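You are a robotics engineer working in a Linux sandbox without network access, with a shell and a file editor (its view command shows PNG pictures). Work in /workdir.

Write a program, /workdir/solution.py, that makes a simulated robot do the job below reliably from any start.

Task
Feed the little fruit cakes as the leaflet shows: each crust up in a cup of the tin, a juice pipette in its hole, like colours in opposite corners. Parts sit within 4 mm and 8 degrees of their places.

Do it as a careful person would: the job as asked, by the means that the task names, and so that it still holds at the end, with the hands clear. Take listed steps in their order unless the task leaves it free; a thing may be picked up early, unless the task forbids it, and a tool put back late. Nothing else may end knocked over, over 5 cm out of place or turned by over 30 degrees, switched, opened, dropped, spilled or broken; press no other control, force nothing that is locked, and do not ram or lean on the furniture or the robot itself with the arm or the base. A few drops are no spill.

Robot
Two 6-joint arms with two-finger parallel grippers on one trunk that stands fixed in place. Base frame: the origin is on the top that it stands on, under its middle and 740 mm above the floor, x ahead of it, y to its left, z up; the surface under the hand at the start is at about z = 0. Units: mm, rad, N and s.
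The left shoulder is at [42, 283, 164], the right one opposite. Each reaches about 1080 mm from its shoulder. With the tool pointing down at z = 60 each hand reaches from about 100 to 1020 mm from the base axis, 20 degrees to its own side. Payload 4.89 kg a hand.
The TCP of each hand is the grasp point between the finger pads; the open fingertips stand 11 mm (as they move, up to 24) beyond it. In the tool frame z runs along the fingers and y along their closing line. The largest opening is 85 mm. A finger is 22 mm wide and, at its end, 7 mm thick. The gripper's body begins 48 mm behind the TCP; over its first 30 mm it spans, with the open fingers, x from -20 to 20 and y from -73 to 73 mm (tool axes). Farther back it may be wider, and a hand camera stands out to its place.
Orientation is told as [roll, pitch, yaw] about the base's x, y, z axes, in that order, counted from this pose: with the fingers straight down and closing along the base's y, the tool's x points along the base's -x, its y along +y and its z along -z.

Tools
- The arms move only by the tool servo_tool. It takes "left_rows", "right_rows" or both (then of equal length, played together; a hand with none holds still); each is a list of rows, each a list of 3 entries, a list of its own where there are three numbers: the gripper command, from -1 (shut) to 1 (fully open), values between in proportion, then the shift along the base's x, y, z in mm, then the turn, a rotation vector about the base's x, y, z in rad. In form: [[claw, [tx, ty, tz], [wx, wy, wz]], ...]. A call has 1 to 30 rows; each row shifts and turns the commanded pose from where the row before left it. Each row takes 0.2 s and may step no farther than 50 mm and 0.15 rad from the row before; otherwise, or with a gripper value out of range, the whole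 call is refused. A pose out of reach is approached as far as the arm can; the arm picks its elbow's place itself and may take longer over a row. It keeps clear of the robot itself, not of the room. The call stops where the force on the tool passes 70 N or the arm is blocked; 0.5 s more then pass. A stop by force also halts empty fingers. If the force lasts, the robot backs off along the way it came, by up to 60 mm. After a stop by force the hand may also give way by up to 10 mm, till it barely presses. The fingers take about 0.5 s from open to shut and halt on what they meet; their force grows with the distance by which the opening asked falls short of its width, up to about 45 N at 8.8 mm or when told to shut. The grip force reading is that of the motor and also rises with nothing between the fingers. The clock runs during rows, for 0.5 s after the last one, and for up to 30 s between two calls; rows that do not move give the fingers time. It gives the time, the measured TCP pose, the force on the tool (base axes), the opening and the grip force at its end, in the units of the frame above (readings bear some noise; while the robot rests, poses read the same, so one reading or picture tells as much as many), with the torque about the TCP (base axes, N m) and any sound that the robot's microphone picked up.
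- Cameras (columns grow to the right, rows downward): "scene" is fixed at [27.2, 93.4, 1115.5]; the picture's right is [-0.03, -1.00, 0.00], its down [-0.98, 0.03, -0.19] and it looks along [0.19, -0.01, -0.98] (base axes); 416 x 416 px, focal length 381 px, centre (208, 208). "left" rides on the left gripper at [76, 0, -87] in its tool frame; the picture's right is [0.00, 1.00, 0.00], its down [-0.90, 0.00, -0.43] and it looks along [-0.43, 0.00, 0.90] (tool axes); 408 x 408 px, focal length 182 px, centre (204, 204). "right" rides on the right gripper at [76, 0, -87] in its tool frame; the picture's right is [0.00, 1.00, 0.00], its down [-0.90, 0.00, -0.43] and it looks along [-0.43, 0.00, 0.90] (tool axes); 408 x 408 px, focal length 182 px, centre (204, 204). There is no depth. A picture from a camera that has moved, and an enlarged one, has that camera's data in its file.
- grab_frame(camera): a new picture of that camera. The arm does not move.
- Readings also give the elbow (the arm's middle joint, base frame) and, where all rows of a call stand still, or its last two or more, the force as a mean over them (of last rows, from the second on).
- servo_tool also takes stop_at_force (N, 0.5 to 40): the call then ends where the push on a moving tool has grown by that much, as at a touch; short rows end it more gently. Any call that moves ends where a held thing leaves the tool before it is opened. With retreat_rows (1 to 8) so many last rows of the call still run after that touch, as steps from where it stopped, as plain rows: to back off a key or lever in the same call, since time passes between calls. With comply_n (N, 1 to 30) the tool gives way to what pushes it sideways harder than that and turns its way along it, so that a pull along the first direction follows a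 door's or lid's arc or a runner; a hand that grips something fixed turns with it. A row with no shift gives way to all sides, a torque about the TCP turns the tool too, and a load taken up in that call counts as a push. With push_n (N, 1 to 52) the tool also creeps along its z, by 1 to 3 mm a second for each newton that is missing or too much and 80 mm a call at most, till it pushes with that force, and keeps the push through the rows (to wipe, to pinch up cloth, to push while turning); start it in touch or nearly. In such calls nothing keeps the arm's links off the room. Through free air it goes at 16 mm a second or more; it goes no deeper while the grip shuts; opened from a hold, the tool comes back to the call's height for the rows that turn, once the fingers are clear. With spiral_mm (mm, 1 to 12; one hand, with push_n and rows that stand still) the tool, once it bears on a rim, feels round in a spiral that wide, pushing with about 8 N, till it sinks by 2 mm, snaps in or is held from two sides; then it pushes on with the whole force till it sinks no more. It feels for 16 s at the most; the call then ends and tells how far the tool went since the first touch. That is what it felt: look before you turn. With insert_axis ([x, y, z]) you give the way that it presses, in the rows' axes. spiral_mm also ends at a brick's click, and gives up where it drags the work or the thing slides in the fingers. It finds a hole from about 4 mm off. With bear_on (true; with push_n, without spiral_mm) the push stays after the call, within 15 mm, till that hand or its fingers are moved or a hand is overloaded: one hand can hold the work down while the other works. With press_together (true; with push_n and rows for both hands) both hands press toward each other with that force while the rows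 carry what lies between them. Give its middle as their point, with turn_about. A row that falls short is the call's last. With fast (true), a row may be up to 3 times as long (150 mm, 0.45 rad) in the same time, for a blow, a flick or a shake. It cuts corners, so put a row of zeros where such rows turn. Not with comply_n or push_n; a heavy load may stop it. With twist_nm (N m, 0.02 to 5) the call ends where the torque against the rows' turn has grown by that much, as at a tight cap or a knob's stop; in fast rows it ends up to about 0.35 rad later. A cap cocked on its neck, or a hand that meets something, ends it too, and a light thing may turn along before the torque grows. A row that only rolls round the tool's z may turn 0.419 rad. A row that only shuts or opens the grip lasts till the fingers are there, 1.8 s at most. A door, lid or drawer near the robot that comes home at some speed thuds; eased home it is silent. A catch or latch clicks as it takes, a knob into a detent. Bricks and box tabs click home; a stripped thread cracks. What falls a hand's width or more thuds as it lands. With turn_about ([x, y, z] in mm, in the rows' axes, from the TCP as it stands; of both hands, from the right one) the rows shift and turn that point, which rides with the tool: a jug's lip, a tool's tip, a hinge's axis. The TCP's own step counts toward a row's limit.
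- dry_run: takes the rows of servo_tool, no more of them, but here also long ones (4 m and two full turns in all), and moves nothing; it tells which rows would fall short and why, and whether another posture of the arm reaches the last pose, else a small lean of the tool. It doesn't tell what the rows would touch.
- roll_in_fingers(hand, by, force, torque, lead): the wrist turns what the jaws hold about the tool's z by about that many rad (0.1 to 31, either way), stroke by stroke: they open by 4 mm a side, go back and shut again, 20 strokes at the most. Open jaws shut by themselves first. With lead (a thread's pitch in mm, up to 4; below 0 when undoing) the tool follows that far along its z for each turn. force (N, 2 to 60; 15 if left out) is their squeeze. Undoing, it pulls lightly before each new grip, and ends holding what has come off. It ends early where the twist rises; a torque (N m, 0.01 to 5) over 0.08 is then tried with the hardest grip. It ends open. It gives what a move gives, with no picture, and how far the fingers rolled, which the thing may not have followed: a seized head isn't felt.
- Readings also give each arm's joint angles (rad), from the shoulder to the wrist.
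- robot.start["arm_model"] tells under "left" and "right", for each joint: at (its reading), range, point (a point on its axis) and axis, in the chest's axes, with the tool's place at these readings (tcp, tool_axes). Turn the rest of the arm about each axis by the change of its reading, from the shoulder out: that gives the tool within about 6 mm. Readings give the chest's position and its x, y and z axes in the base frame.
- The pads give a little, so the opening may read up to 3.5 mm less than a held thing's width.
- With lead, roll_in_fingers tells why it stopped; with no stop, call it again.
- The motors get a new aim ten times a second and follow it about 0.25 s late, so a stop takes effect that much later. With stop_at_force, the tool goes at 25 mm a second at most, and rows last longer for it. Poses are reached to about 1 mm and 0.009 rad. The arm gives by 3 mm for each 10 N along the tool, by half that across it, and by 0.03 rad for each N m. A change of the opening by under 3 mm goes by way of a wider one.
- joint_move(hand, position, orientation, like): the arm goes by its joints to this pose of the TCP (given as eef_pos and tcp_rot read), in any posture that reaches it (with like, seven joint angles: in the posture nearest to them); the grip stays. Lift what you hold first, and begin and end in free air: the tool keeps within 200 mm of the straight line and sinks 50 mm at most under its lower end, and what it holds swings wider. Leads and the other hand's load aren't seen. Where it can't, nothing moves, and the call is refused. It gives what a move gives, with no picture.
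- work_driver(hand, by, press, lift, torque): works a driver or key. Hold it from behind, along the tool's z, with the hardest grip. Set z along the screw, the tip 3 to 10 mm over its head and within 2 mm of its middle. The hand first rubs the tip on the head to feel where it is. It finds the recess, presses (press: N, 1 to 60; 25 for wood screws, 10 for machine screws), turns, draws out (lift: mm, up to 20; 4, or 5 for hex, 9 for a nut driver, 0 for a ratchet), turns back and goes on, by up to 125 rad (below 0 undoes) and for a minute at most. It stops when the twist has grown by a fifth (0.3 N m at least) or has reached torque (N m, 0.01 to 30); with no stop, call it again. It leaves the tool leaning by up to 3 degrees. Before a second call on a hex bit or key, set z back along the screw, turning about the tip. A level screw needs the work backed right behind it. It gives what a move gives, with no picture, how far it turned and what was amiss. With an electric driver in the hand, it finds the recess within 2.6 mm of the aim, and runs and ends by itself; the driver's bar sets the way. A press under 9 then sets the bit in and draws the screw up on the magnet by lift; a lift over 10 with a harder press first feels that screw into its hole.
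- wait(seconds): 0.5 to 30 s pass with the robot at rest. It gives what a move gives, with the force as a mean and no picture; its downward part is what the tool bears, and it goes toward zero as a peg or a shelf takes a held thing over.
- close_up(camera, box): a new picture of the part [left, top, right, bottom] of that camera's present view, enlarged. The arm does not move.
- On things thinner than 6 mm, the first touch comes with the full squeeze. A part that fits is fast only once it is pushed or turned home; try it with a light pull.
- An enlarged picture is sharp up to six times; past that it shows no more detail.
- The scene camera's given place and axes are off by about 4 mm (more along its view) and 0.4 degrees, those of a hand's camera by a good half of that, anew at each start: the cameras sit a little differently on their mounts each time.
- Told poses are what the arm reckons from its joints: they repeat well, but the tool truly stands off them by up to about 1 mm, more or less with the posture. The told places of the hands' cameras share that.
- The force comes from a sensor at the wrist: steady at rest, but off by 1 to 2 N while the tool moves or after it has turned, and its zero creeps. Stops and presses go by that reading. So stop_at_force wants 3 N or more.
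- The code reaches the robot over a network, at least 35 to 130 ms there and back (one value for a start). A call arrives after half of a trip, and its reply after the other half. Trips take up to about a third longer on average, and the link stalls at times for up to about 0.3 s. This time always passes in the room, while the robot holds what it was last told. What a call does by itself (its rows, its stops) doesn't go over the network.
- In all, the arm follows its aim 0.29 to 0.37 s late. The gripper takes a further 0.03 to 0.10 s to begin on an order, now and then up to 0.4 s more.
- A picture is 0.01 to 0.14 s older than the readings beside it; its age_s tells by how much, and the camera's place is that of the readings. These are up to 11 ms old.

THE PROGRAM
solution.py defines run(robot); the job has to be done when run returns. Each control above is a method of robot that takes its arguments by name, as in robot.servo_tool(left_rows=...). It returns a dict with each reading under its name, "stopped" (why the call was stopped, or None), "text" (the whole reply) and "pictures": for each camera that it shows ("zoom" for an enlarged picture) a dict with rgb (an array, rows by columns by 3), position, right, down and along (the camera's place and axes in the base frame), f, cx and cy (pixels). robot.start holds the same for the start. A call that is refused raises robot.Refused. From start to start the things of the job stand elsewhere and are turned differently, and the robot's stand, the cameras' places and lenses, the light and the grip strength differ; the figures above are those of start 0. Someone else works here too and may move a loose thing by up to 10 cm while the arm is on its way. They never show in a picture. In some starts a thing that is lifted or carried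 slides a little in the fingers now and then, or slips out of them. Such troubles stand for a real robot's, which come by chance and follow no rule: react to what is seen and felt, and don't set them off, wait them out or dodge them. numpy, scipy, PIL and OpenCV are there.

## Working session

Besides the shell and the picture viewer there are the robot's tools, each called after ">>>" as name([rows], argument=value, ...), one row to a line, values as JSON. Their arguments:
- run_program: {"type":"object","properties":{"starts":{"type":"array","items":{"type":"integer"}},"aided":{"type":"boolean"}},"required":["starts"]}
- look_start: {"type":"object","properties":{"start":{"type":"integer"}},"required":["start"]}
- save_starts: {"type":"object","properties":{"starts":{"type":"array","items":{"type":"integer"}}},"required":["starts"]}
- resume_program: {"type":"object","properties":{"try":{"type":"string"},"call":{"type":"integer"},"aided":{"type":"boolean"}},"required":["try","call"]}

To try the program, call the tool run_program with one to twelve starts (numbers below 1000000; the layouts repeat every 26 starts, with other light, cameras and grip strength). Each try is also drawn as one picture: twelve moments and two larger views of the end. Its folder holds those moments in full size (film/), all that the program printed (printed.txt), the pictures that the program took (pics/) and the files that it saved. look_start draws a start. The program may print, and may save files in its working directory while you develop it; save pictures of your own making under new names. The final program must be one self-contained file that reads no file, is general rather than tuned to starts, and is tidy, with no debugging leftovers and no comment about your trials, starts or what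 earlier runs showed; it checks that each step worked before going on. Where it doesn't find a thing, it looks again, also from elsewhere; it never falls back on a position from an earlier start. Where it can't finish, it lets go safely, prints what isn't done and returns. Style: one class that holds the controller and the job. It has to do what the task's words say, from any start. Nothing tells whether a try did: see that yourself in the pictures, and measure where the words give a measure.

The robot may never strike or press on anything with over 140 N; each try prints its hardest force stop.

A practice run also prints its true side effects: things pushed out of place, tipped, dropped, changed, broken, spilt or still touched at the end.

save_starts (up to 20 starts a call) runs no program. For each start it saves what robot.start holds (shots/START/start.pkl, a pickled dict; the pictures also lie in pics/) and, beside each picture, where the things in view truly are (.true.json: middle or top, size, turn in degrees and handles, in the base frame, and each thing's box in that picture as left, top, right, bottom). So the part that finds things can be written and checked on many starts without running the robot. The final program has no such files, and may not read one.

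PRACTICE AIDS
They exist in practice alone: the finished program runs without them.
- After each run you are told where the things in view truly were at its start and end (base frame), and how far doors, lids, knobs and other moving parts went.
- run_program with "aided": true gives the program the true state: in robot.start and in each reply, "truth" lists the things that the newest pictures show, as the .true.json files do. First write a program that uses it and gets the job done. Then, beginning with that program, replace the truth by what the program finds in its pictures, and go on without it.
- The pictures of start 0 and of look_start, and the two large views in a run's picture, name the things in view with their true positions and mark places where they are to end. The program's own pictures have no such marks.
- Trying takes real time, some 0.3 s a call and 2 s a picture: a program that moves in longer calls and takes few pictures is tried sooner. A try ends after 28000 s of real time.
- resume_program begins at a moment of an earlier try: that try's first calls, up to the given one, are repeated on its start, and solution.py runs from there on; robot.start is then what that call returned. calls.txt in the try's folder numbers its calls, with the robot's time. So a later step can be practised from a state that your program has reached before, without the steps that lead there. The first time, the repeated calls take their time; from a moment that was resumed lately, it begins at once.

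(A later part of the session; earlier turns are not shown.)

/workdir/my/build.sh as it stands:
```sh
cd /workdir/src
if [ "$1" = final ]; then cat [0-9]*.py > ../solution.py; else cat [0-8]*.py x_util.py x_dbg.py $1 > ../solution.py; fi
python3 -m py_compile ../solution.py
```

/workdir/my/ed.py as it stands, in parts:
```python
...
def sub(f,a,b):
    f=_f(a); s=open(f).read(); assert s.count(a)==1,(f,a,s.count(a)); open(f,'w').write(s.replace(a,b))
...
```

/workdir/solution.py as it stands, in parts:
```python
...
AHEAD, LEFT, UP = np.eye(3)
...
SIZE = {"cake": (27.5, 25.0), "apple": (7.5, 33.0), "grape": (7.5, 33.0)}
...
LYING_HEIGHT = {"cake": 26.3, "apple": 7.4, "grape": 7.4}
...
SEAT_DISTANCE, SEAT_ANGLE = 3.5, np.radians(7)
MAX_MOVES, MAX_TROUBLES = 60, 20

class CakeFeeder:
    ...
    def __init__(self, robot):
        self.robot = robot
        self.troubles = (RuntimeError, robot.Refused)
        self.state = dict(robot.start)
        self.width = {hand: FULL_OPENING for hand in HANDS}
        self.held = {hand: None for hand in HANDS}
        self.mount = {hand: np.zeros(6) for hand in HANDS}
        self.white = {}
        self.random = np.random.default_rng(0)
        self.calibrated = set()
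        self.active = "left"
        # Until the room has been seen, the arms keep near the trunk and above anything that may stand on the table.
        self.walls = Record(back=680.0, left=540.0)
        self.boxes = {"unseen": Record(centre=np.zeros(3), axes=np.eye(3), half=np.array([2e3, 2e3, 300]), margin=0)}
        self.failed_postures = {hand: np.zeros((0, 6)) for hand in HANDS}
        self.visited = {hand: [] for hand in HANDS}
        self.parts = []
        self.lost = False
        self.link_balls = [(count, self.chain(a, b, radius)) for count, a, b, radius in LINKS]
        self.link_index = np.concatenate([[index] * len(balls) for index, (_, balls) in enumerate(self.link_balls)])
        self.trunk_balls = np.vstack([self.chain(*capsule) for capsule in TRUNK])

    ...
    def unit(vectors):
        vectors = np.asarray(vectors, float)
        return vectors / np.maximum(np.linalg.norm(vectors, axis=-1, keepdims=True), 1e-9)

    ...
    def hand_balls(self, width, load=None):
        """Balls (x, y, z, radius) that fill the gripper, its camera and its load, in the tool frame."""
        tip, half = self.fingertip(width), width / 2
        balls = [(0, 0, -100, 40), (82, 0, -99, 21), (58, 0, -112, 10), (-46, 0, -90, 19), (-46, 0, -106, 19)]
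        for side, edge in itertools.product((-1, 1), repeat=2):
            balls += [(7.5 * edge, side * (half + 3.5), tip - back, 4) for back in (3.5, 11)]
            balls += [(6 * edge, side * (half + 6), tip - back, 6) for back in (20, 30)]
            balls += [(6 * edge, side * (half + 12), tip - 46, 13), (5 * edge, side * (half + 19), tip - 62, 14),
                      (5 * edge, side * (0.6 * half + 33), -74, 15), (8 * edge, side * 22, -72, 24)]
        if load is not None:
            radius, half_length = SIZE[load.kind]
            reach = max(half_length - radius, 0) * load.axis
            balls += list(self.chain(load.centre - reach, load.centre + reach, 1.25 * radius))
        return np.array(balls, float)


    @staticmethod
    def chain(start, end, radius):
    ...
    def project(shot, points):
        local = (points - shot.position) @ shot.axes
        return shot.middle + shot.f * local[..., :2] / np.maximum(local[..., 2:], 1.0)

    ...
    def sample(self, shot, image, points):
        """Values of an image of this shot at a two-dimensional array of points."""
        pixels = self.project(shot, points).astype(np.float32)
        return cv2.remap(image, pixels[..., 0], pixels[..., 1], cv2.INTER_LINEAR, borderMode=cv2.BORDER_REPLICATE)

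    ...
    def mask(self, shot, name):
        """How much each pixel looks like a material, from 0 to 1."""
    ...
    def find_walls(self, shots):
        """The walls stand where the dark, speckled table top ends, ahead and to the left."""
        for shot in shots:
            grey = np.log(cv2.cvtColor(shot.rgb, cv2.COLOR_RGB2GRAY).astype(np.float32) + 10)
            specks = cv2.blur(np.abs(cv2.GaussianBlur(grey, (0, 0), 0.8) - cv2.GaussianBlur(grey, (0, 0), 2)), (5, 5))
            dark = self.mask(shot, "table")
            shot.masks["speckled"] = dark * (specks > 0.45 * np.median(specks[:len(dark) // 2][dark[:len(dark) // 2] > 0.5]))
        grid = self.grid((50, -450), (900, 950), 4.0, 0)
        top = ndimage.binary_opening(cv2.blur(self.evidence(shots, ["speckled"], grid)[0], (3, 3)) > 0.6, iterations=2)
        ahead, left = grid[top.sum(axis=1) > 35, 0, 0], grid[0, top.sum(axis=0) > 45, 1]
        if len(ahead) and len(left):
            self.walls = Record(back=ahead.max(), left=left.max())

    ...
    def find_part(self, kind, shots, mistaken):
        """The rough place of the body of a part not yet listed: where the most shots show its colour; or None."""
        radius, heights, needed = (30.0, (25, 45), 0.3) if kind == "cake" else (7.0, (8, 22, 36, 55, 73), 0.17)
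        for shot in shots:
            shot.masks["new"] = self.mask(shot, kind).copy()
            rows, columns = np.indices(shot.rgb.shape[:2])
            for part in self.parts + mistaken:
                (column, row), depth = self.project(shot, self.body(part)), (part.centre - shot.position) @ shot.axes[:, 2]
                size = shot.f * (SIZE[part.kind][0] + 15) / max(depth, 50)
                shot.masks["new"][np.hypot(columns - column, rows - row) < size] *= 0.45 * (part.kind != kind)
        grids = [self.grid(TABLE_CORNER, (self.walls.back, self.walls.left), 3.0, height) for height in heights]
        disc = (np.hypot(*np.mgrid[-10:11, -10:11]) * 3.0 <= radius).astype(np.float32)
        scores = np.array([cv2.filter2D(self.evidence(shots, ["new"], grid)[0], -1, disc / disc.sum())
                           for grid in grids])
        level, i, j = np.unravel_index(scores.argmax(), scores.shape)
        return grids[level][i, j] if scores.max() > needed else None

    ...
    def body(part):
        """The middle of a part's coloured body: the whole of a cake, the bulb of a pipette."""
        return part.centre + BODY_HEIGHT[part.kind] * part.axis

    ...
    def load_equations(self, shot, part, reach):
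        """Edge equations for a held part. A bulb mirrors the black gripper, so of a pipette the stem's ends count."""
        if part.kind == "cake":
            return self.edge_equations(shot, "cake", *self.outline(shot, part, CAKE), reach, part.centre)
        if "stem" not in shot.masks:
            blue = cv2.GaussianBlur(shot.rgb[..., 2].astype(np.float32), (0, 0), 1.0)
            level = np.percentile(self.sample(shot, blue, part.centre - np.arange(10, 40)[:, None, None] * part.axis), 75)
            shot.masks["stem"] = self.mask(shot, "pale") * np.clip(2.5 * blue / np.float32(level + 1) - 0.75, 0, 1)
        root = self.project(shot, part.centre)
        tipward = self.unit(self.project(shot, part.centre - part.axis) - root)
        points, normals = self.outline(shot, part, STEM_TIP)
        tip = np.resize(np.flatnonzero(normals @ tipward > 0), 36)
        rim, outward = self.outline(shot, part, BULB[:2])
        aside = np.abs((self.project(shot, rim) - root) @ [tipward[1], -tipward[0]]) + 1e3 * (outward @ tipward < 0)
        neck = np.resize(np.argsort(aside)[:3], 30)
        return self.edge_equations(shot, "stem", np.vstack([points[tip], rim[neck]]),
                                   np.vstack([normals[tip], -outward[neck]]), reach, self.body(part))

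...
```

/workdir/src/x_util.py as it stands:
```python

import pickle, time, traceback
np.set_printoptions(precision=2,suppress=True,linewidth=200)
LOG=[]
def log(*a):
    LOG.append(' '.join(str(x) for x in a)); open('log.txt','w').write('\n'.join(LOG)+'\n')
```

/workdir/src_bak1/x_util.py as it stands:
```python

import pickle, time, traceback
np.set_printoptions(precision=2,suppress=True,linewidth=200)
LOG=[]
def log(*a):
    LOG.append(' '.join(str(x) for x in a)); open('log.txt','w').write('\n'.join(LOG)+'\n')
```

```bash
cd /workdir && cat src/60_job.py src/90_run.py
```

```text
    # ------------------------------------------------------------ looking round

    def posture(self, hand, position, yaw, pitch):
        return self.inverse(hand, np.array(position, float), self.tool_axes(yaw, pitch))[0]

    def park(self, hand):
        if not self.travel(hand, self.posture(hand, *PARK[hand])):
            raise RuntimeError(f"the {hand} arm did not get out of the way")

    def use(self, hand):
        """Gives one hand the table: the other arm parks, and this one's camera is calibrated."""
        self.park(OTHER[hand])
        self.active = hand
        if hand not in self.calibrated:
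            shots = [self.shoot(hand) for position, yaw, pitch in CALIBRATION
                     if any(self.travel(hand, self.posture(hand, np.add(position, shift), yaw, pitch))
                            for shift in ((0, 0, 0), (-50, 0, 40), (-50, 0, 120)))]
            if len(shots) < 4 or not self.fit_mount(hand, shots, np.array(CALIBRATION[1][0], float)):
                raise RuntimeError(f"the {hand} camera could not be calibrated")
            self.calibrated.add(hand)

    def detail_shots(self, hand):
        """The half of the view that the fingers leave free, enlarged."""
        half = self.robot.start["pictures"][hand]["rgb"].shape[0] // 2
        return [self.shoot(hand, [left, 4, left + half + 8, half + 12]) for left in (0, half - 8)]

    def sweep(self, hand):
        """Wide and enlarged pictures of the table, from above this hand's side of it."""
        self.park(OTHER[hand])
        wide, detailed = [], []
        for (x, y), yaw, pitch in SURVEY[hand]:
            if self.travel(hand, self.posture(hand, (x, min(y, self.walls.left - 170), SURVEY_HEIGHT), yaw, pitch)):
                wide.append(self.shoot(hand))
                detailed += self.detail_shots(hand)
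        if len(wide) < 3:
            raise RuntimeError("the table could not be looked over")
        return wide, detailed

    def survey(self):
        """Looks over the table and renews all that is known about it; looks farther while a part is missing."""
        wide, detailed = self.sweep("left")
        self.find_walls(wide)
        self.find_leaflet(wide)
        self.use("left")
        for shot in wide + detailed:
            self.mounted(shot, self.mount["left"])
        before = self.boxes.get("tin")
        found = [name for name in BOX_SIZE if self.find_box(name, wide)]
        if "tin" not in found:
            raise RuntimeError("the tin was not found")
        if before and self.box_shift(before, self.boxes["tin"]) > 2:
            self.doubt_tin()
        earlier, self.parts = self.parts, []
        self.take_stock(detailed, earlier)
        if any(map(self.missing, COUNT)):
            self.take_stock(self.sweep("right")[1], earlier)
        ahead, left = self.walls.back - 70, self.walls.left - 70
        for x, y in [self.boxes["tin"].centre[:2], (20, 200), (20, -200), (20, left), (ahead, 250), (ahead, -150)]:
            if any(map(self.missing, COUNT)):
                views = self.views_of(np.array([x, y, 20.0]), 20.0, distance=300.0)
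                self.take_stock([shot for _ in itertools.islice(views, 2) for shot in self.detail_shots(self.active)],
                                earlier)
        self.lost = any(map(self.missing, COUNT))

    def doubt_tin(self):
        for part in filter(self.on_tin, self.parts):
            part.exact = False

    def missing(self, kind):
        loads = list(filter(None, self.held.values()))
        known = [part.kind for part in self.parts + loads] + [rider for load in loads for rider in load.riders]
        return COUNT[kind] - known.count(kind)

    def take_stock(self, shots, earlier):
        """Lists the missing parts that the shots show; one that isn't where it was earlier gets a close look."""
        for kind in COUNT:
            mistaken = []
            while shots and self.missing(kind) and len(mistaken) < 3:
                spot = self.find_part(kind, shots, mistaken)
                if spot is None:
                    break
                part = next((part for part in earlier if part.kind == kind and part.exact
                             and np.linalg.norm((self.body(part) - spot) * [1, 1, 0.3]) < 7),
                            self.part_at(kind, spot, UP))
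                (self.parts if part.exact or self.examine(part) else mistaken).append(part)

    def views_of(self, point, radius, ignore=None, distance=210.0):
        """Yields a growing list of views of a ball of space, from up to four sides."""
        shots = []
        for hand in (self.active, OTHER[self.active]):
            if len(shots) < 2:
                self.use(hand)
                while len(shots) < 4 and (shot := self.look_at(hand, point, radius, shots, distance, ignore)):
                    shots.append(shot)
                    yield shots

    def examine(self, part, tries=3):
        """Looks closely at a roughly known part to learn its exact pose; tells whether it is there."""
        spot, best, part.exact = self.body(part), None, False
        for shots in itertools.islice(self.views_of(spot, 58.0, part), 1, None):
            fit = self.recognise(part.kind, shots[-2:], spot)
            if fit and (best is None or fit.quality > best.quality):
                best = fit
            if best is None or best.quality > SURE_FIT:
                break
        if best is None or best.quality < GOOD_FIT[part.kind]:
            return False
        vars(part).update(vars(best), exact=np.linalg.norm(self.body(best) - spot) < 30)
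        return part.exact or (tries > 1 and self.examine(part, tries - 1))

    def confirm(self, hand, part):
        """Tells whether a part has stayed in its place, as far as it shows from here, and corrects that place."""
        shot = self.zoom(hand, part.centre, 52.0)
        if len(self.part_equations(shot, part, FINE_REACH)) < 25:
            return True
        fit = self.fit_part(part, [shot], sigma=(4.0, 0.15, 0.01, 0.1), reach=5.0)
        if fit.quality < 0.85 * GOOD_FIT[part.kind] or np.linalg.norm(fit.centre - part.centre) > 5:
            part.exact = False
            return False
        vars(part).update(vars(fit))
        return True

    def look_at_tin(self):
        """Checks from two sides that the tin has stayed in its place; returns the shots."""
        tin = Record(**vars(self.boxes["tin"]))
        shots = next(itertools.islice(self.views_of(tin.centre + 60 * UP, 135.0, distance=260.0), 1, None), None)
        if shots is None or self.fit_box(tin, shots, "white") < 0.45 or self.box_shift(self.boxes["tin"], tin) > 4:
            self.doubt_tin()
            raise RuntimeError("the tin has moved")
        self.boxes["tin"] = tin
        return shots

    def look_at_load(self, hand, height_known=False):
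        """Measures how the held part sits in the fingers."""
        load = self.held[hand]
        position, rotation = self.pose(hand)
        centre, axis = position + rotation @ load.centre, rotation @ load.axis
        pivot = position + rotation[:, 2] * (self.fingertip(self.width[hand]) - 10)
        shots, sigma, swing, best = [self.zoom(hand, centre, 48.0)], (4.0, 4.0, 0.2, 0.2), 0.25, None
        if load.kind != "cake":
            # One picture doesn't tell the distance of so slim a thing: unless touch did, it has slid straight down.
            sigma, swing = (2.0, 0.03, 0.06, 0.06) if height_known else (0.03, 6.0, 0.06, 0.06), 0.08
        for turns, slide in itertools.product((0, 1, -1, 2, -2, 3, -3), (0,) if height_known else (0, 6, 12)):
            swung = self.turn(turns * swing * rotation[:, 1])
            guess = Record(kind=load.kind, centre=pivot + swung @ (centre - pivot) - slide * UP, axis=swung @ axis)
            fit = self.fit_part(guess, shots, sigma, 5.0, in_hand=True)
            if best is None or fit.quality > best.quality + 0.06:
                best = fit
            if best.quality > GOOD_HOLD[load.kind] + 0.15:
                break
        if best.quality > GOOD_HOLD[load.kind] and (load.kind == "cake" or best.centre[2] < centre[2] + 2.5):
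            load.centre, load.axis = (best.centre - position) @ rotation, best.axis @ rotation

    # ------------------------------------------------------- picking and placing

    def rule_out(self, stance):
        """Keeps later plans away from a stance that has failed."""
        posture = self.inverse(stance.hand, stance.position, stance.rotation)
        self.failed_postures[stance.hand] = np.vstack([self.failed_postures[stance.hand], posture])

    def go_above(self, stance):
        """Tells whether the hand got above its stance and can reach down to it."""
        hand, way_down = stance.hand, [[0, (-stance.rise).tolist(), [0, 0, 0]]]
        self.use(hand)
        if (self.travel(hand, self.inverse(hand, stance.position + stance.rise, stance.rotation)[0])
                and "fall short" not in self.robot.dry_run(**{hand + "_rows": way_down})["text"]):
            return True
        self.rule_out(stance)
        return False

    def move(self, hand, position, rotation, **options):
        if self.glide(hand, position, rotation, **options) or not self.is_at(hand, position, rotation):
            raise RuntimeError("the hand fell short of its aim")

    def grasp_position(self, stance):
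        """Where the tool takes its part, by a new look at it."""
        if not self.confirm(stance.hand, stance.place):
            raise RuntimeError(f"the {NAMES[stance.place.kind]} has moved")
        return self.body(stance.place) - stance.rotation @ self.body(stance.grip)

    def pick(self, stance):
        """Takes a part up from right above it, and checks that it is in the fingers."""
        hand, part, grip, rotation = stance.hand, stance.place, stance.grip, stance.rotation
        self.width[hand] = stance.opening
        self.move(hand, self.grasp_position(stance) + 50 * self.unit(stance.rise), rotation)
        position = self.grasp_position(stance)
        part.exact = False
        touched = self.glide(hand, position, rotation, step=5.0, stop_at_force=6)
        if not self.is_at(hand, position, rotation, tolerance=3.0):
            self.give_up(stance, "the fingers met something on the way down")
        if touched:
            self.glide(hand, self.pose(hand)[0] + 1.5 * UP, rotation)
        if abs(self.set_opening(hand, grip.width - grip.squeeze) + 0.5 - grip.width) > min(0.6 * grip.width, 3.8):
            self.set_opening(hand, stance.opening)
            self.give_up(stance, f"the fingers missed the {NAMES[part.kind]}")
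        taken = [part] + self.riders(part)
        self.parts = [other for other in self.parts if not any(other is gone for gone in taken)]
        self.held[hand], grip.riders = grip, [rider.kind for rider in taken[1:]]
        aside = self.way_out(stance)
        if aside.any():
            self.glide(hand, position + aside, rotation, step=5.0, stop_at_force=8)
        self.move(hand, position + aside + stance.rise, rotation, step=18.0)

    def give_up(self, stance, reason):
        self.glide(stance.hand, stance.position + stance.rise, stance.rotation)
        self.rule_out(stance)
        raise RuntimeError(reason)

    def aimed_pose(self, stance):
        """The tool's pose that brings the held part, as it now sits in the fingers, to its place."""
        positions, rotations = self.tool_poses(self.held[stance.hand], stance.place, stance.rotation)
        return positions[0], rotations[0]

    def aim(self, stance, height):
        """Brings the held part this high above its place; returns the tool's pose for the place itself."""
        position, rotation = self.aimed_pose(stance)
        for _ in range(2):
            if not self.is_at(stance.hand, position + height * UP, rotation, tolerance=0.6):
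                self.move(stance.hand, position + height * UP, rotation, step=18.0)
        return position, rotation

    def confirm_seat(self, hand, place):
        """Checks that the cup or the cake below the hand has stayed in its place, and corrects the aim."""
        if place.kind == "cake":
            tin, posture = self.boxes["tin"], self.inverse(hand, *self.pose(hand))[0]
            seen = Record(**vars(tin))
            if self.fit_box(seen, [self.shoot(hand)], "white") > 0.45 and self.box_shift(tin, seen) < 3.5:
                self.boxes["tin"] = seen
            else:
                self.look_at_tin()
                if not self.travel(hand, posture):
                    raise RuntimeError("no free way back to the tin was found")
        elif not self.confirm(hand, self.seated("cake", place.seat)):
            raise RuntimeError("the cake has moved")
        seat = self.seat(place.kind, place.seat)
        if seat is None:
            raise RuntimeError("the cake is not in its cup")
        place.centre = np.append(seat.centre[:2], place.centre[2])

    def lower(self, stance):
        """Lowers the held part till it is borne; tells whether it came to rest in its place."""
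        hand, load = stance.hand, self.held[stance.hand]
        low = 14.0 if stance.place.seat is None else 38.0
        for height in (low + 12, low):
            self.aim(stance, height)
            if load.kind == "cake" or stance.place.seat is not None:
                self.look_at_load(hand)
            position, rotation = self.aimed_pose(stance)
            if (np.linalg.norm(position - stance.position) > 8
                    or np.linalg.norm(self.turn_between(rotation, stance.rotation)) > 0.07):
                return False
        position, rotation = self.aim(stance, low)
        self.glide(hand, position - 5 * UP, rotation, step=2.5, stop_at_force=3.5)
        short = self.pose(hand)[0][2] - position[2]
        if load.kind != "cake" and short > 15:
            load.centre = load.centre + (STEM_DEPTH - short) * UP @ rotation
            self.look_at_load(hand, height_known=True)
        return stance.place.seat is None or short < (4 if load.kind == "cake" else 12)

    def place(self, stance):
        """Puts the held part in its place and lets go; tells whether it did."""
        hand, place = stance.hand, stance.place
        if not self.go_above(stance):
            return False
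        if place.seat is not None:
            self.confirm_seat(hand, place)
        borne = self.lower(stance)
        position, rotation = self.pose(hand)
        if not borne:
            self.move(hand, np.append(position[:2], (stance.position + stance.rise)[2]), rotation, step=18.0)
            return False
        riders, self.held[hand] = self.held[hand].riders, None
        self.set_opening(hand, stance.opening)
        self.parts += [Record(kind=kind, centre=place.centre + height * place.axis, axis=place.axis, exact=False)
                       for kind, height in [(kind, PIPETTE_SEAT) for kind in riders] + [(place.kind, 0.0)]]
        self.move(hand, position + stance.rise, rotation, step=18.0)
        self.set_opening(hand, FULL_OPENING, rows=2)
        if place.seat is not None:
            self.confirm(hand, self.parts[-1])
        return True

    def deliver(self, hand, to_seat):
        """Takes the held part to its seat if this grip allows it, else to a resting place."""
        load = self.held[hand]
        for attempt in range(8):
            direct = self.cheapest(self.deliveries(hand, load, self.next_seat(load) if to_seat else None, []))
            plan = direct if attempt < 5 else None
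            plan = plan or self.cheapest(self.deliveries(hand, load, None, self.regrasps(load))) or direct
            if plan is None:
                break
            if self.place(plan[0]):
                return
        raise RuntimeError(f"the {NAMES[load.kind]} could not be put in its place")

    def back_off(self, height):
        """Raises low hands straight up, and opens the empty ones."""
        for hand in HANDS * 2:
            position, rotation = self.pose(hand)
            with suppress(*self.troubles):
                if position[2] < height - 5:
                    self.glide(hand, np.append(position[:2], height), rotation)
                if self.held[hand] is None and self.width[hand] < FULL_OPENING:
                    self.set_opening(hand, FULL_OPENING)

    # ------------------------------------------------------------------ the job

    def seat(self, kind, cup):
        """Where a part of this kind belongs in one cup; None for a pipette while that cup has no cake."""
        if kind == "cake":
            tin = self.boxes["tin"]
            centre = tin.centre * [1, 1, 0] + tin.axes @ [*np.multiply(cup, CUP_OFFSET), CAKE_SEAT]
        elif cake := self.seated("cake", cup):
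            centre = cake.centre + PIPETTE_SEAT * cake.axis
        else:
            return None
        return Record(kind=kind, centre=centre, axis=UP, seat=cup, cost=0)

    def seated(self, kind, cup):
        """The part that sits properly in this seat, or None."""
        seat = self.seat(kind, cup)
        return next((part for part in self.parts if seat and part.kind == kind and part.exact
                     and np.linalg.norm(part.centre - seat.centre) < SEAT_DISTANCE
                     and part.axis[2] > np.cos(SEAT_ANGLE)), None)

    def open_steps(self):
        return [step for step in STEPS if "tin" not in self.boxes or not self.seated(*step)]

    def next_seat(self, part):
        """The seat of the leaflet's next step, if it is one for this part and nothing else lies in it."""
        kind, cup = self.open_steps()[0]
        seat, bearer = self.seat(kind, cup), self.seated("cake", cup)
        blocked = any(self.part_distance(other, seat.centre + np.outer((0, 15, 30), UP)).min() < SIZE[kind][0]
                      for other in self.parts if other is not part and other is not bearer)
        return seat if kind == part.kind and not blocked else None

    def on_tin(self, part):
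        tin = self.boxes["tin"]
        return bool((np.abs((part.centre - tin.centre) @ tin.axes) < tin.half + 5)[:2].all())

    def do_next_step(self):
        """Moves one part: to its seat, to a better grip, or out of the way."""
        for part in sorted(self.parts, key=lambda part: part.kind != "cake"):
            if not part.exact and not self.examine(part):
                raise RuntimeError(f"no {NAMES[part.kind]} shows where it was put")
        for hand in HANDS:
            if self.held[hand]:
                return self.deliver(hand, to_seat=True)
        if not self.open_steps():
            return None
        kind = self.open_steps()[0][0]
        done = [self.seated(*step) for step in STEPS]
        loose = [part for part in self.parts if not any(part is other for other in done)]
        wanted = [part for part in loose if part.kind == kind]
        wanted.sort(key=lambda part: (part.axis[2] < 0.8, np.linalg.norm(part.centre - self.pose(self.active)[0])))
        strays = [part for part in loose if self.on_tin(part)]
        if not strays + wanted:
            raise RuntimeError(f"no loose {NAMES[kind]} is in sight")
        if not any(self.shift(part) for part in strays + wanted):
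            self.make_room((strays + wanted)[0])
        return None

    def shift(self, part, to_seat=True):
        """Takes a part to its seat or to a resting place; tells whether there was a way to."""
        for _ in range(8):
            plan = self.plan_pick(part, self.next_seat(part) if to_seat else None)
            if plan is None:
                break
            if self.go_above(plan[0]):
                self.pick(plan[0])
                self.deliver(plan[0].hand, to_seat)
                return True
        return False

    def make_room(self, part):
        """Sets aside the nearest neighbours of a part, till it can be gripped."""
        for other in sorted(self.parts, key=lambda other: self.part_distance(other, self.body(part))):
            near = any(other is known for known in self.parts) and self.part_distance(other, self.body(part)) < 70
            if (self.examine(part) if other is part else near and self.shift(other, False)) and self.shift(part):
                return
        part.exact = False
        raise RuntimeError(f"the {NAMES[part.kind]} can't be gripped where it lies")

    def check_result(self):
        """Measures the tin and all that is in it anew."""
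        shots = self.look_at_tin()
        for part in self.parts:
            fit = self.fit_part(part, shots, sigma=(4.0, 4.0, 0.03, 0.03), reach=5.0)
            part.exact = False
            if fit.quality > 0.85 * GOOD_FIT[part.kind]:
                vars(part).update(vars(fit))

    def work(self):
        """Takes the leaflet's steps till all of them are seen to be done, or till patience runs out."""
        surveyed, patience = False, PATIENCE
        for _ in range(MAX_MOVES):
            try:
                if not surveyed:
                    self.survey()
                    surveyed = True
                self.do_next_step()
                if not self.open_steps():
                    self.check_result()
                    if not self.open_steps():
                        return
            except self.troubles as trouble:
                print(f"Looking again: {trouble}.")
                self.back_off(HOVER + 20)
                patience -= 4 if self.lost else 1
                surveyed = False
                if patience < 0:
                    return

    def let_go(self, hand):
        """Sets down what the hand still holds: at a resting place if it can, else right below."""
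        with suppress(*self.troubles):
            self.deliver(hand, to_seat=False)
        with suppress(*self.troubles):
            if self.held[hand]:
                position, rotation = self.pose(hand)
                self.glide(hand, np.append(position[:2], 25), rotation, step=4.0, stop_at_force=4)
                self.held[hand] = None
                self.set_opening(hand, self.state[hand + "_opening"] + 12)

    def run(self):
        self.back_off(SURVEY_HEIGHT)
        self.work()
        for hand in HANDS:
            if self.held[hand]:
                self.let_go(hand)
        self.back_off(HOVER + 20)
        with suppress(*self.troubles):
            self.park(self.active)
        undone = [f"the {NAMES[kind]} in the {CUP_NAMES[cup]} cup" for kind, cup in self.open_steps()]
        print(f"Not done: {', '.join(undone)}." if undone else "Done: four cakes in the tin, each with its pipette.")


def run(robot):
    CakeFeeder(robot).run()
```

```bash
cd /workdir && cat src/x_dbg.py src/h2.py my/ed.py my/t15.py; cat my/lg my/lg2
```

```text
def fmt(v):
    if isinstance(v,Record):
        if hasattr(v,'grip'): return '<%s lean%d grip%d%s %s op%d c%d>'%(v.hand[0],np.degrees(np.arccos(min(1,-v.rotation[2,2]))),round(np.degrees(np.arctan2(v.grip.axis[0],-v.grip.axis[2]))),v.grip.centre.round().astype(int),fmt(v.place),v.opening,v.cost)
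        if hasattr(v,'kind'): return '%s(%.1f %.1f %.1f|%.2f %.2f %.2f%s)'%(v.kind,*v.centre,*v.axis,' q%.2f'%v.quality if hasattr(v,'quality') else '')
        if hasattr(v,'half'): return 'box(%.1f %.1f %.1f)'%(*v.centre[:2],np.degrees(np.arctan2(v.axes[1,0],v.axes[0,0])))
        return 'shot'
    if isinstance(v,(list,tuple)): return '['+' '.join(fmt(x) for x in v if fmt(x)!='shot')+']'
    if isinstance(v,float): return '%.2f'%v
    return str(v)[:90]
def run(robot):
    N=[0]; truth=[None]; shots=[]; trace=[]
    class Spy:
        start=robot.start; Refused=robot.Refused
        def __getattr__(s,n):
            f=getattr(robot,n)
            def g(**k):
                N[0]+=1; r=f(**k)
                trace.append((N[0],n,k,{a:b for a,b in r.items() if a!='pictures'}))
                if r.get('truth'): truth[0]=r['truth']
                if r.get('stopped'): log('   #%d STOP'%N[0],r['stopped'][11:70],*[r[h+'_eef_pos'] for h in HANDS if h+'_rows' in k])
                return r
            return g
    if not robot.start.get('arm_model') or robot.start.get('time',1)>0:
        robot.start.update(robot.wait(seconds=0.5)); robot.start['pictures']={h:robot.grab_frame(camera=h)['pictures'][h] for h in HANDS}
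    globals()['PATIENCE']=4; globals()['MAX_MOVES']=22
    c=CakeFeeder(Spy()); best=[None]
    def wrap(n,pre=False,extra=None):
        f=getattr(c,n)
        def g(*a,**k):
            if pre: log('#%d t%d'%(N[0],c.state['time']),n,fmt(a))
            best[0]=None; r=f(*a,**k)
            if not pre or extra: log('#%d t%d  '%(N[0],c.state['time']),n,'' if pre else fmt(a),'->',fmt(r),extra(*a) if extra else '')
            return r
        setattr(c,n,g)
    fp=c.fit_part
    def fit_part(*a,**k):
        r=fp(*a,**k)
        if best[0] is None or r.quality>best[0].quality: best[0]=r
        return r
    c.fit_part=fit_part
    sh=c.shoot
    def shoot(*a,**k):
        s=sh(*a,**k); d=dict(vars(s)); d.update(masks={},rgb=cv2.imencode('.png',s.rgb)[1],n=N[0],world=pickle.dumps((c.walls,c.boxes,c.parts,c.held,c.mount,c.white,c.width,{k:v for k,v in c.state.items() if k not in ('pictures','truth')}))); shots.append(d); return s
    c.shoot=shoot
    def tr(h):
        l=c.held[h]; p,R=c.pose(h); s=fmt(l)+' q%.2f'%best[0].quality
        if truth[0]:
            t=min(truth[0],key=lambda t:np.linalg.norm(p+R@l.centre-t['centre'])); s+=' true %s tilt %d/%d'%((np.array(t['centre'])-p)@R,t['tilt'],np.degrees(np.arccos(min(1,(R@l.axis)[2]))))
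        return s
    wrap('survey',True,lambda:'%s %s %s'%((int(c.walls.back),int(c.walls.left)),' '.join(k+fmt(b) for k,b in c.boxes.items()),' '.join('%s%s%s'%(p.kind[0],c.body(p).round().astype(int),'!'*int(p.exact)) for p in c.parts)))
    for n in ('pick','place','make_room','rule_out','look_at_tin'): wrap(n,True)
    for n in ('recognise','fit_box','find_part'): wrap(n)
    wrap('confirm',False,lambda *a:'q%.2f'%best[0].quality); wrap('look_at_load',False,tr); wrap('fit_mount',False,lambda h,*a:c.mount[h]*[1,1,1,1e3,1e3,1e3])
    wrap('check_result',False,lambda:fmt(c.parts))
    import builtins
    globals()['print']=lambda *a:(log('#%d !!'%N[0],*a),builtins.print(str(a[0])[:80]))
    if 'hook' in globals(): hook(c)
    t=time.process_time()
    try: c.run()
    except Exception: log(traceback.format_exc()); builtins.print('CRASH')
    log('cpu',time.process_time()-t)
    pickle.dump(trace,open('trace.pkl','wb'))
    pickle.dump(shots,open('shots.pkl','wb'))
def hook(c,P={'cake':0.15,'apple':0.8,'grape':0.8}):
    globals()['PATIENCE']=8; globals()['MAX_MOVES']=50
    rs=np.random.default_rng(int(abs(c.state['left_eef_pos'][0]*c.state['right_eef_pos'][1]*10))+SEED)
    spy=c.robot; st=Record(left=None,steps=set())
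    pick=c.pick
    def pick2(stance):
        step=c.open_steps()[0]; st.left=None
        if step not in st.steps and rs.random()<P[step[0]]: st.left=int(rs.integers(6,22))
        st.steps.add(step); return pick(stance)
    c.pick=pick2
    class R:
        start=spy.start; Refused=spy.Refused
        def __getattr__(s,n): return getattr(spy,n)
        def servo_tool(s,**k):
            h='left' if 'left_rows' in k else 'right'; rows=k[h+'_rows']
            if c.held[h] and st.left is not None and len(k)==1:
                if st.left<len(rows):
                    j=min(st.left,28); st.left=None; z=[0.,0.,0.]; log('#### DROP',c.held[h].kind)
                    spy.servo_tool(**{h+'_rows':rows[:j]+[[r[0]+0.4,r[1],r[2]] for r in rows[j:j+2]]})
                    r=spy.servo_tool(**{h+'_rows':[[rows[0][0],z,z]]*3}); log('   at',r[h+'_eef_pos']); return r
                st.left-=len(rows)
            return spy.servo_tool(**k)
    c.robot=R()
SEED=1
import glob
def _f(a):
    fs=[f for f in glob.glob('/workdir/src/[0-9]*.py')+['/workdir/src/x_dbg.py'] if a in open(f).read()]
    assert len(fs)==1,(a,fs); return fs[0]
def sub(f,a,b):
    f=_f(a); s=open(f).read(); assert s.count(a)==1,(f,a,s.count(a)); open(f,'w').write(s.replace(a,b))
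def cut(f,a,b,new):
    f=_f(a); s=open(f).read(); i=s.index(a); j=s.index(b,i+1) if b else len(s); open(f,'w').write(s[:i]+new+s[j:])
from u import *
import sys,time
load_src(globals()); G=globals(); exec(open('../src/x_dbg.py').read())
for a in sys.argv[1:]:
    run_,n0=a.split(':')
    for run,n,k,pt,sh,t in pickle.load(open('R.pkl','rb')):
        if run!=run_ or n!=int(n0): continue
        c=world(sh[1],G); dec(sh[0]); f=c.recognise(k,sh,pt); c.parts=[p for p in c.parts if p.exact]+[f]; c.calibrated={'left'}
        t0=time.time(); seat=c.next_seat(f); p=c.plan_pick(f,seat); print(a,fmt(f),seat and 'seat',fmt(p),'%.1fs'%(time.time()-t0))
        if p: c.parts.pop(); print('   rise',p[0].rise,c.way_out(p[0]))
#!/bin/bash
grep -v "fit_box\|survey \[\|fit_mount" /workdir/runs/$1/log.txt | sed -E 's/^(#[0-9]+) t[0-9]+ */\1 /; s/-> None//; s/\[left\] *//; s/row [0-9]* \((left|right) hand\): the force on the tool changed by[a-z ]*/touch /; s/look_at_load/load/; s/([ |-])0\./\1./g' | cut -c1-${2:-190}
#!/bin/bash
/workdir/my/lg $1 ${2:-130} | grep -v "find_part\|survey\|-> True\| load \|STOP touch" | sed -n '/DROP\|!!/,$p'
```

```bash
cd /workdir/my && cat > e18.py <<'EOF'
from ed import *
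sub('', "MAX_MOVES, MAX_TROUBLES = 60, 20", "MAX_MOVES, PATIENCE = 60, 20")
sub('', "self.troubles = (RuntimeError, robot.Refused)", "self.troubles = (RuntimeError, ValueError, cv2.error, robot.Refused)")
sub('', """        if part.kind == "cake":
            rests = [(UP, 25.0, 0, 1), (-UP, 25.0, 135, 3)] + [(self.unit(a + 0.07 * UP), 26.3, 45, 2) for a in level]
        else:
            rests = [(axis, 7.4, 45, 1) for axis in level]
""", """        # Ways to rest: axis, height of the middle, angle of the next grip in degrees, and moves that then remain.
        lying, standing = LYING_HEIGHT[part.kind], SIZE[part.kind][1]
        if part.kind == "cake":
            rests = [(UP, standing, 0, 1), (-UP, standing, 135, 3)]
            rests += [(self.unit(axis + 0.07 * UP), lying, 45, 2) for axis in level]
        else:
            rests = [(axis, lying, 45, 1) for axis in level]
""")
sub('', """        return np.array(balls, float)


""", """        return np.array(balls, float)

""") if False else None
EOF
python3 e18.py; cd ..; bash my/build.sh final; awk 'length>120{print FILENAME": "FNR": "length}' solution.py; python3 -m pyflakes solution.py 2>&1 | head; python3 -m pycodestyle --max-line-length=120 solution.py 2>&1 | head; grep -n -B1 -A1 '^$' solution.py | awk 'BEGIN{p=0}{ if ($0 ~ /^[0-9]+:$/) {if(p) print; p=1} else p=0}'; for n in $(grep -oE '\b[A-Z][A-Z_]{2,}\b' solution.py | sort -u); do c=$(grep -cw $n solution.py); [ $c -lt 2 ] && echo unused $n; done; for n in $(grep -oE 'def [a-z_]+' solution.py | cut -c5- | sort -u); do c=$(grep -cw $n solution.py); [ $c -lt 2 ] && echo unused $n; done; wc solution.py
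```

```text
solution.py: 647: 125
solution.py: 708: 123
solution.py: 819: 122
python3.13: No module named pyflakes
python3.13: No module named pycodestyle
102:
210:
1518:
unused BORDER_CONSTANT
unused INTER_NEAREST
unused TCP
unused TM_CCOEFF_NORMED
unused __init__
 1520 10095 88109 solution.py
```

```bash
cd /workdir && sed -n '647p;708p;819p' solution.py; cd my && cat > e19.py <<'EOF'
from ed import *
sub('', """            dark = self.mask(shot, "table")
            shot.masks["speckled"] = dark * (specks > 0.45 * np.median(specks[:len(dark) // 2][dark[:len(dark) // 2] > 0.5]))
""", """            dark, upper = self.mask(shot, "table"), slice(len(grey) // 2)
            shot.masks["speckled"] = dark * (specks > 0.45 * np.median(specks[upper][dark[upper] > 0.5]))
""")
sub('', """                (column, row), depth = self.project(shot, self.body(part)), (part.centre - shot.position) @ shot.axes[:, 2]
""", """                column, row = self.project(shot, self.body(part))
                depth = (part.centre - shot.position) @ shot.axes[:, 2]
""")
sub('', """            level = np.percentile(self.sample(shot, blue, part.centre - np.arange(10, 40)[:, None, None] * part.axis), 75)
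""", """            line = part.centre - np.arange(10, 40)[:, None, None] * part.axis
            level = np.percentile(self.sample(shot, blue, line), 75)
""")
f='/workdir/src/20_motion.py'; s=open(f).read(); print(repr(s[:40])); 
f2='/workdir/src/10_geom.py'; print(repr(open(f2).read()[-50:]))
if s.startswith('\n'): open(f,'w').write(s[1:])
EOF
python3 e19.py; cd ..; bash my/build.sh final;  awk 'length>120{print FILENAME": "FNR": "length}' solution.py; sed -n 204,214p solution.py; bash my/build.sh
```

```text
            shot.masks["speckled"] = dark * (specks > 0.45 * np.median(specks[:len(dark) // 2][dark[:len(dark) // 2] > 0.5]))
                (column, row), depth = self.project(shot, self.body(part)), (part.centre - shot.position) @ shot.axes[:, 2]
            level = np.percentile(self.sample(shot, blue, part.centre - np.arange(10, 40)[:, None, None] * part.axis), 75)
'    @staticmethod\n    def chain(start, e'
' radius))\n        return np.array(balls, float)\n\n\n'
        if load is not None:
            radius, half_length = SIZE[load.kind]
            reach = max(half_length - radius, 0) * load.axis
            balls += list(self.chain(load.centre - reach, load.centre + reach, 1.25 * radius))
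        return np.array(balls, float)


    @staticmethod
    def chain(start, end, radius):
        """Balls (x, y, z, radius) that fill a capsule."""
        count = int(np.linalg.norm(np.subtract(end, start)) / (0.8 * radius)) + 2
```

```bash
cd /workdir && python3 - <<'EOF'
f='/workdir/src/10_geom.py'; s=open(f).read(); open(f,'w').write(s.rstrip('\n')+'\n\n')
EOF
bash my/build.sh
```

```text
(no output)
```

>>> run_program(starts=[4])

```text
start 4: the program ran to its end; ended at 451 s after 287 calls; force stops 0; side effects: none; picture: runs/022_start4/film.png
truly, at the start (base frame, mm): four cup tin middle [288.0, 64.0, 14.0], turned -94.0 degrees; little fruit cake middle [232.0, 387.0, 25.0], turned -113.0 degrees; little fruit cake middle [253.0, 299.0, 43.0], turned 40.0 degrees; little fruit cake middle [150.0, 150.0, 25.0], turned 172.0 degrees; apple juice pipette middle [356.0, -110.0, 37.0], turned -102.0 degrees; little fruit cake middle [345.0, 417.0, 25.0], turned 78.0 degrees; cake feeding leaflet middle [543.0, 119.0, 133.0], turned -95.0 degrees; cooling board middle [316.0, 266.0, 9.0], turned -91.0 degrees; pipette rack middle [292.0, -97.0, 15.0], turned -102.0 degrees
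truly, at the end (base frame, mm): four cup tin middle [288.0, 64.0, 14.0], turned -94.0 degrees; little fruit cake middle [244.0, 24.0, 27.0], turned 28.0 degrees; apple juice pipette middle [249.0, 109.0, 55.0], turned -88.0 degrees; little fruit cake middle [332.0, 103.0, 27.0], turned 10.0 degrees; grape juice pipette middle [244.0, 24.0, 55.0], turned -104.0 degrees; little fruit cake middle [329.0, 20.0, 27.0], turned 171.0 degrees; apple juice pipette middle [329.0, 20.0, 55.0], turned -87.0 degrees; little fruit cake middle [249.0, 108.0, 27.0], turned 31.0 degrees; grape juice pipette middle [333.0, 102.0, 55.0], turned -86.0 degrees
Looking again: the cake has moved.
Done: four cakes in the tin, each with its pipette.
```

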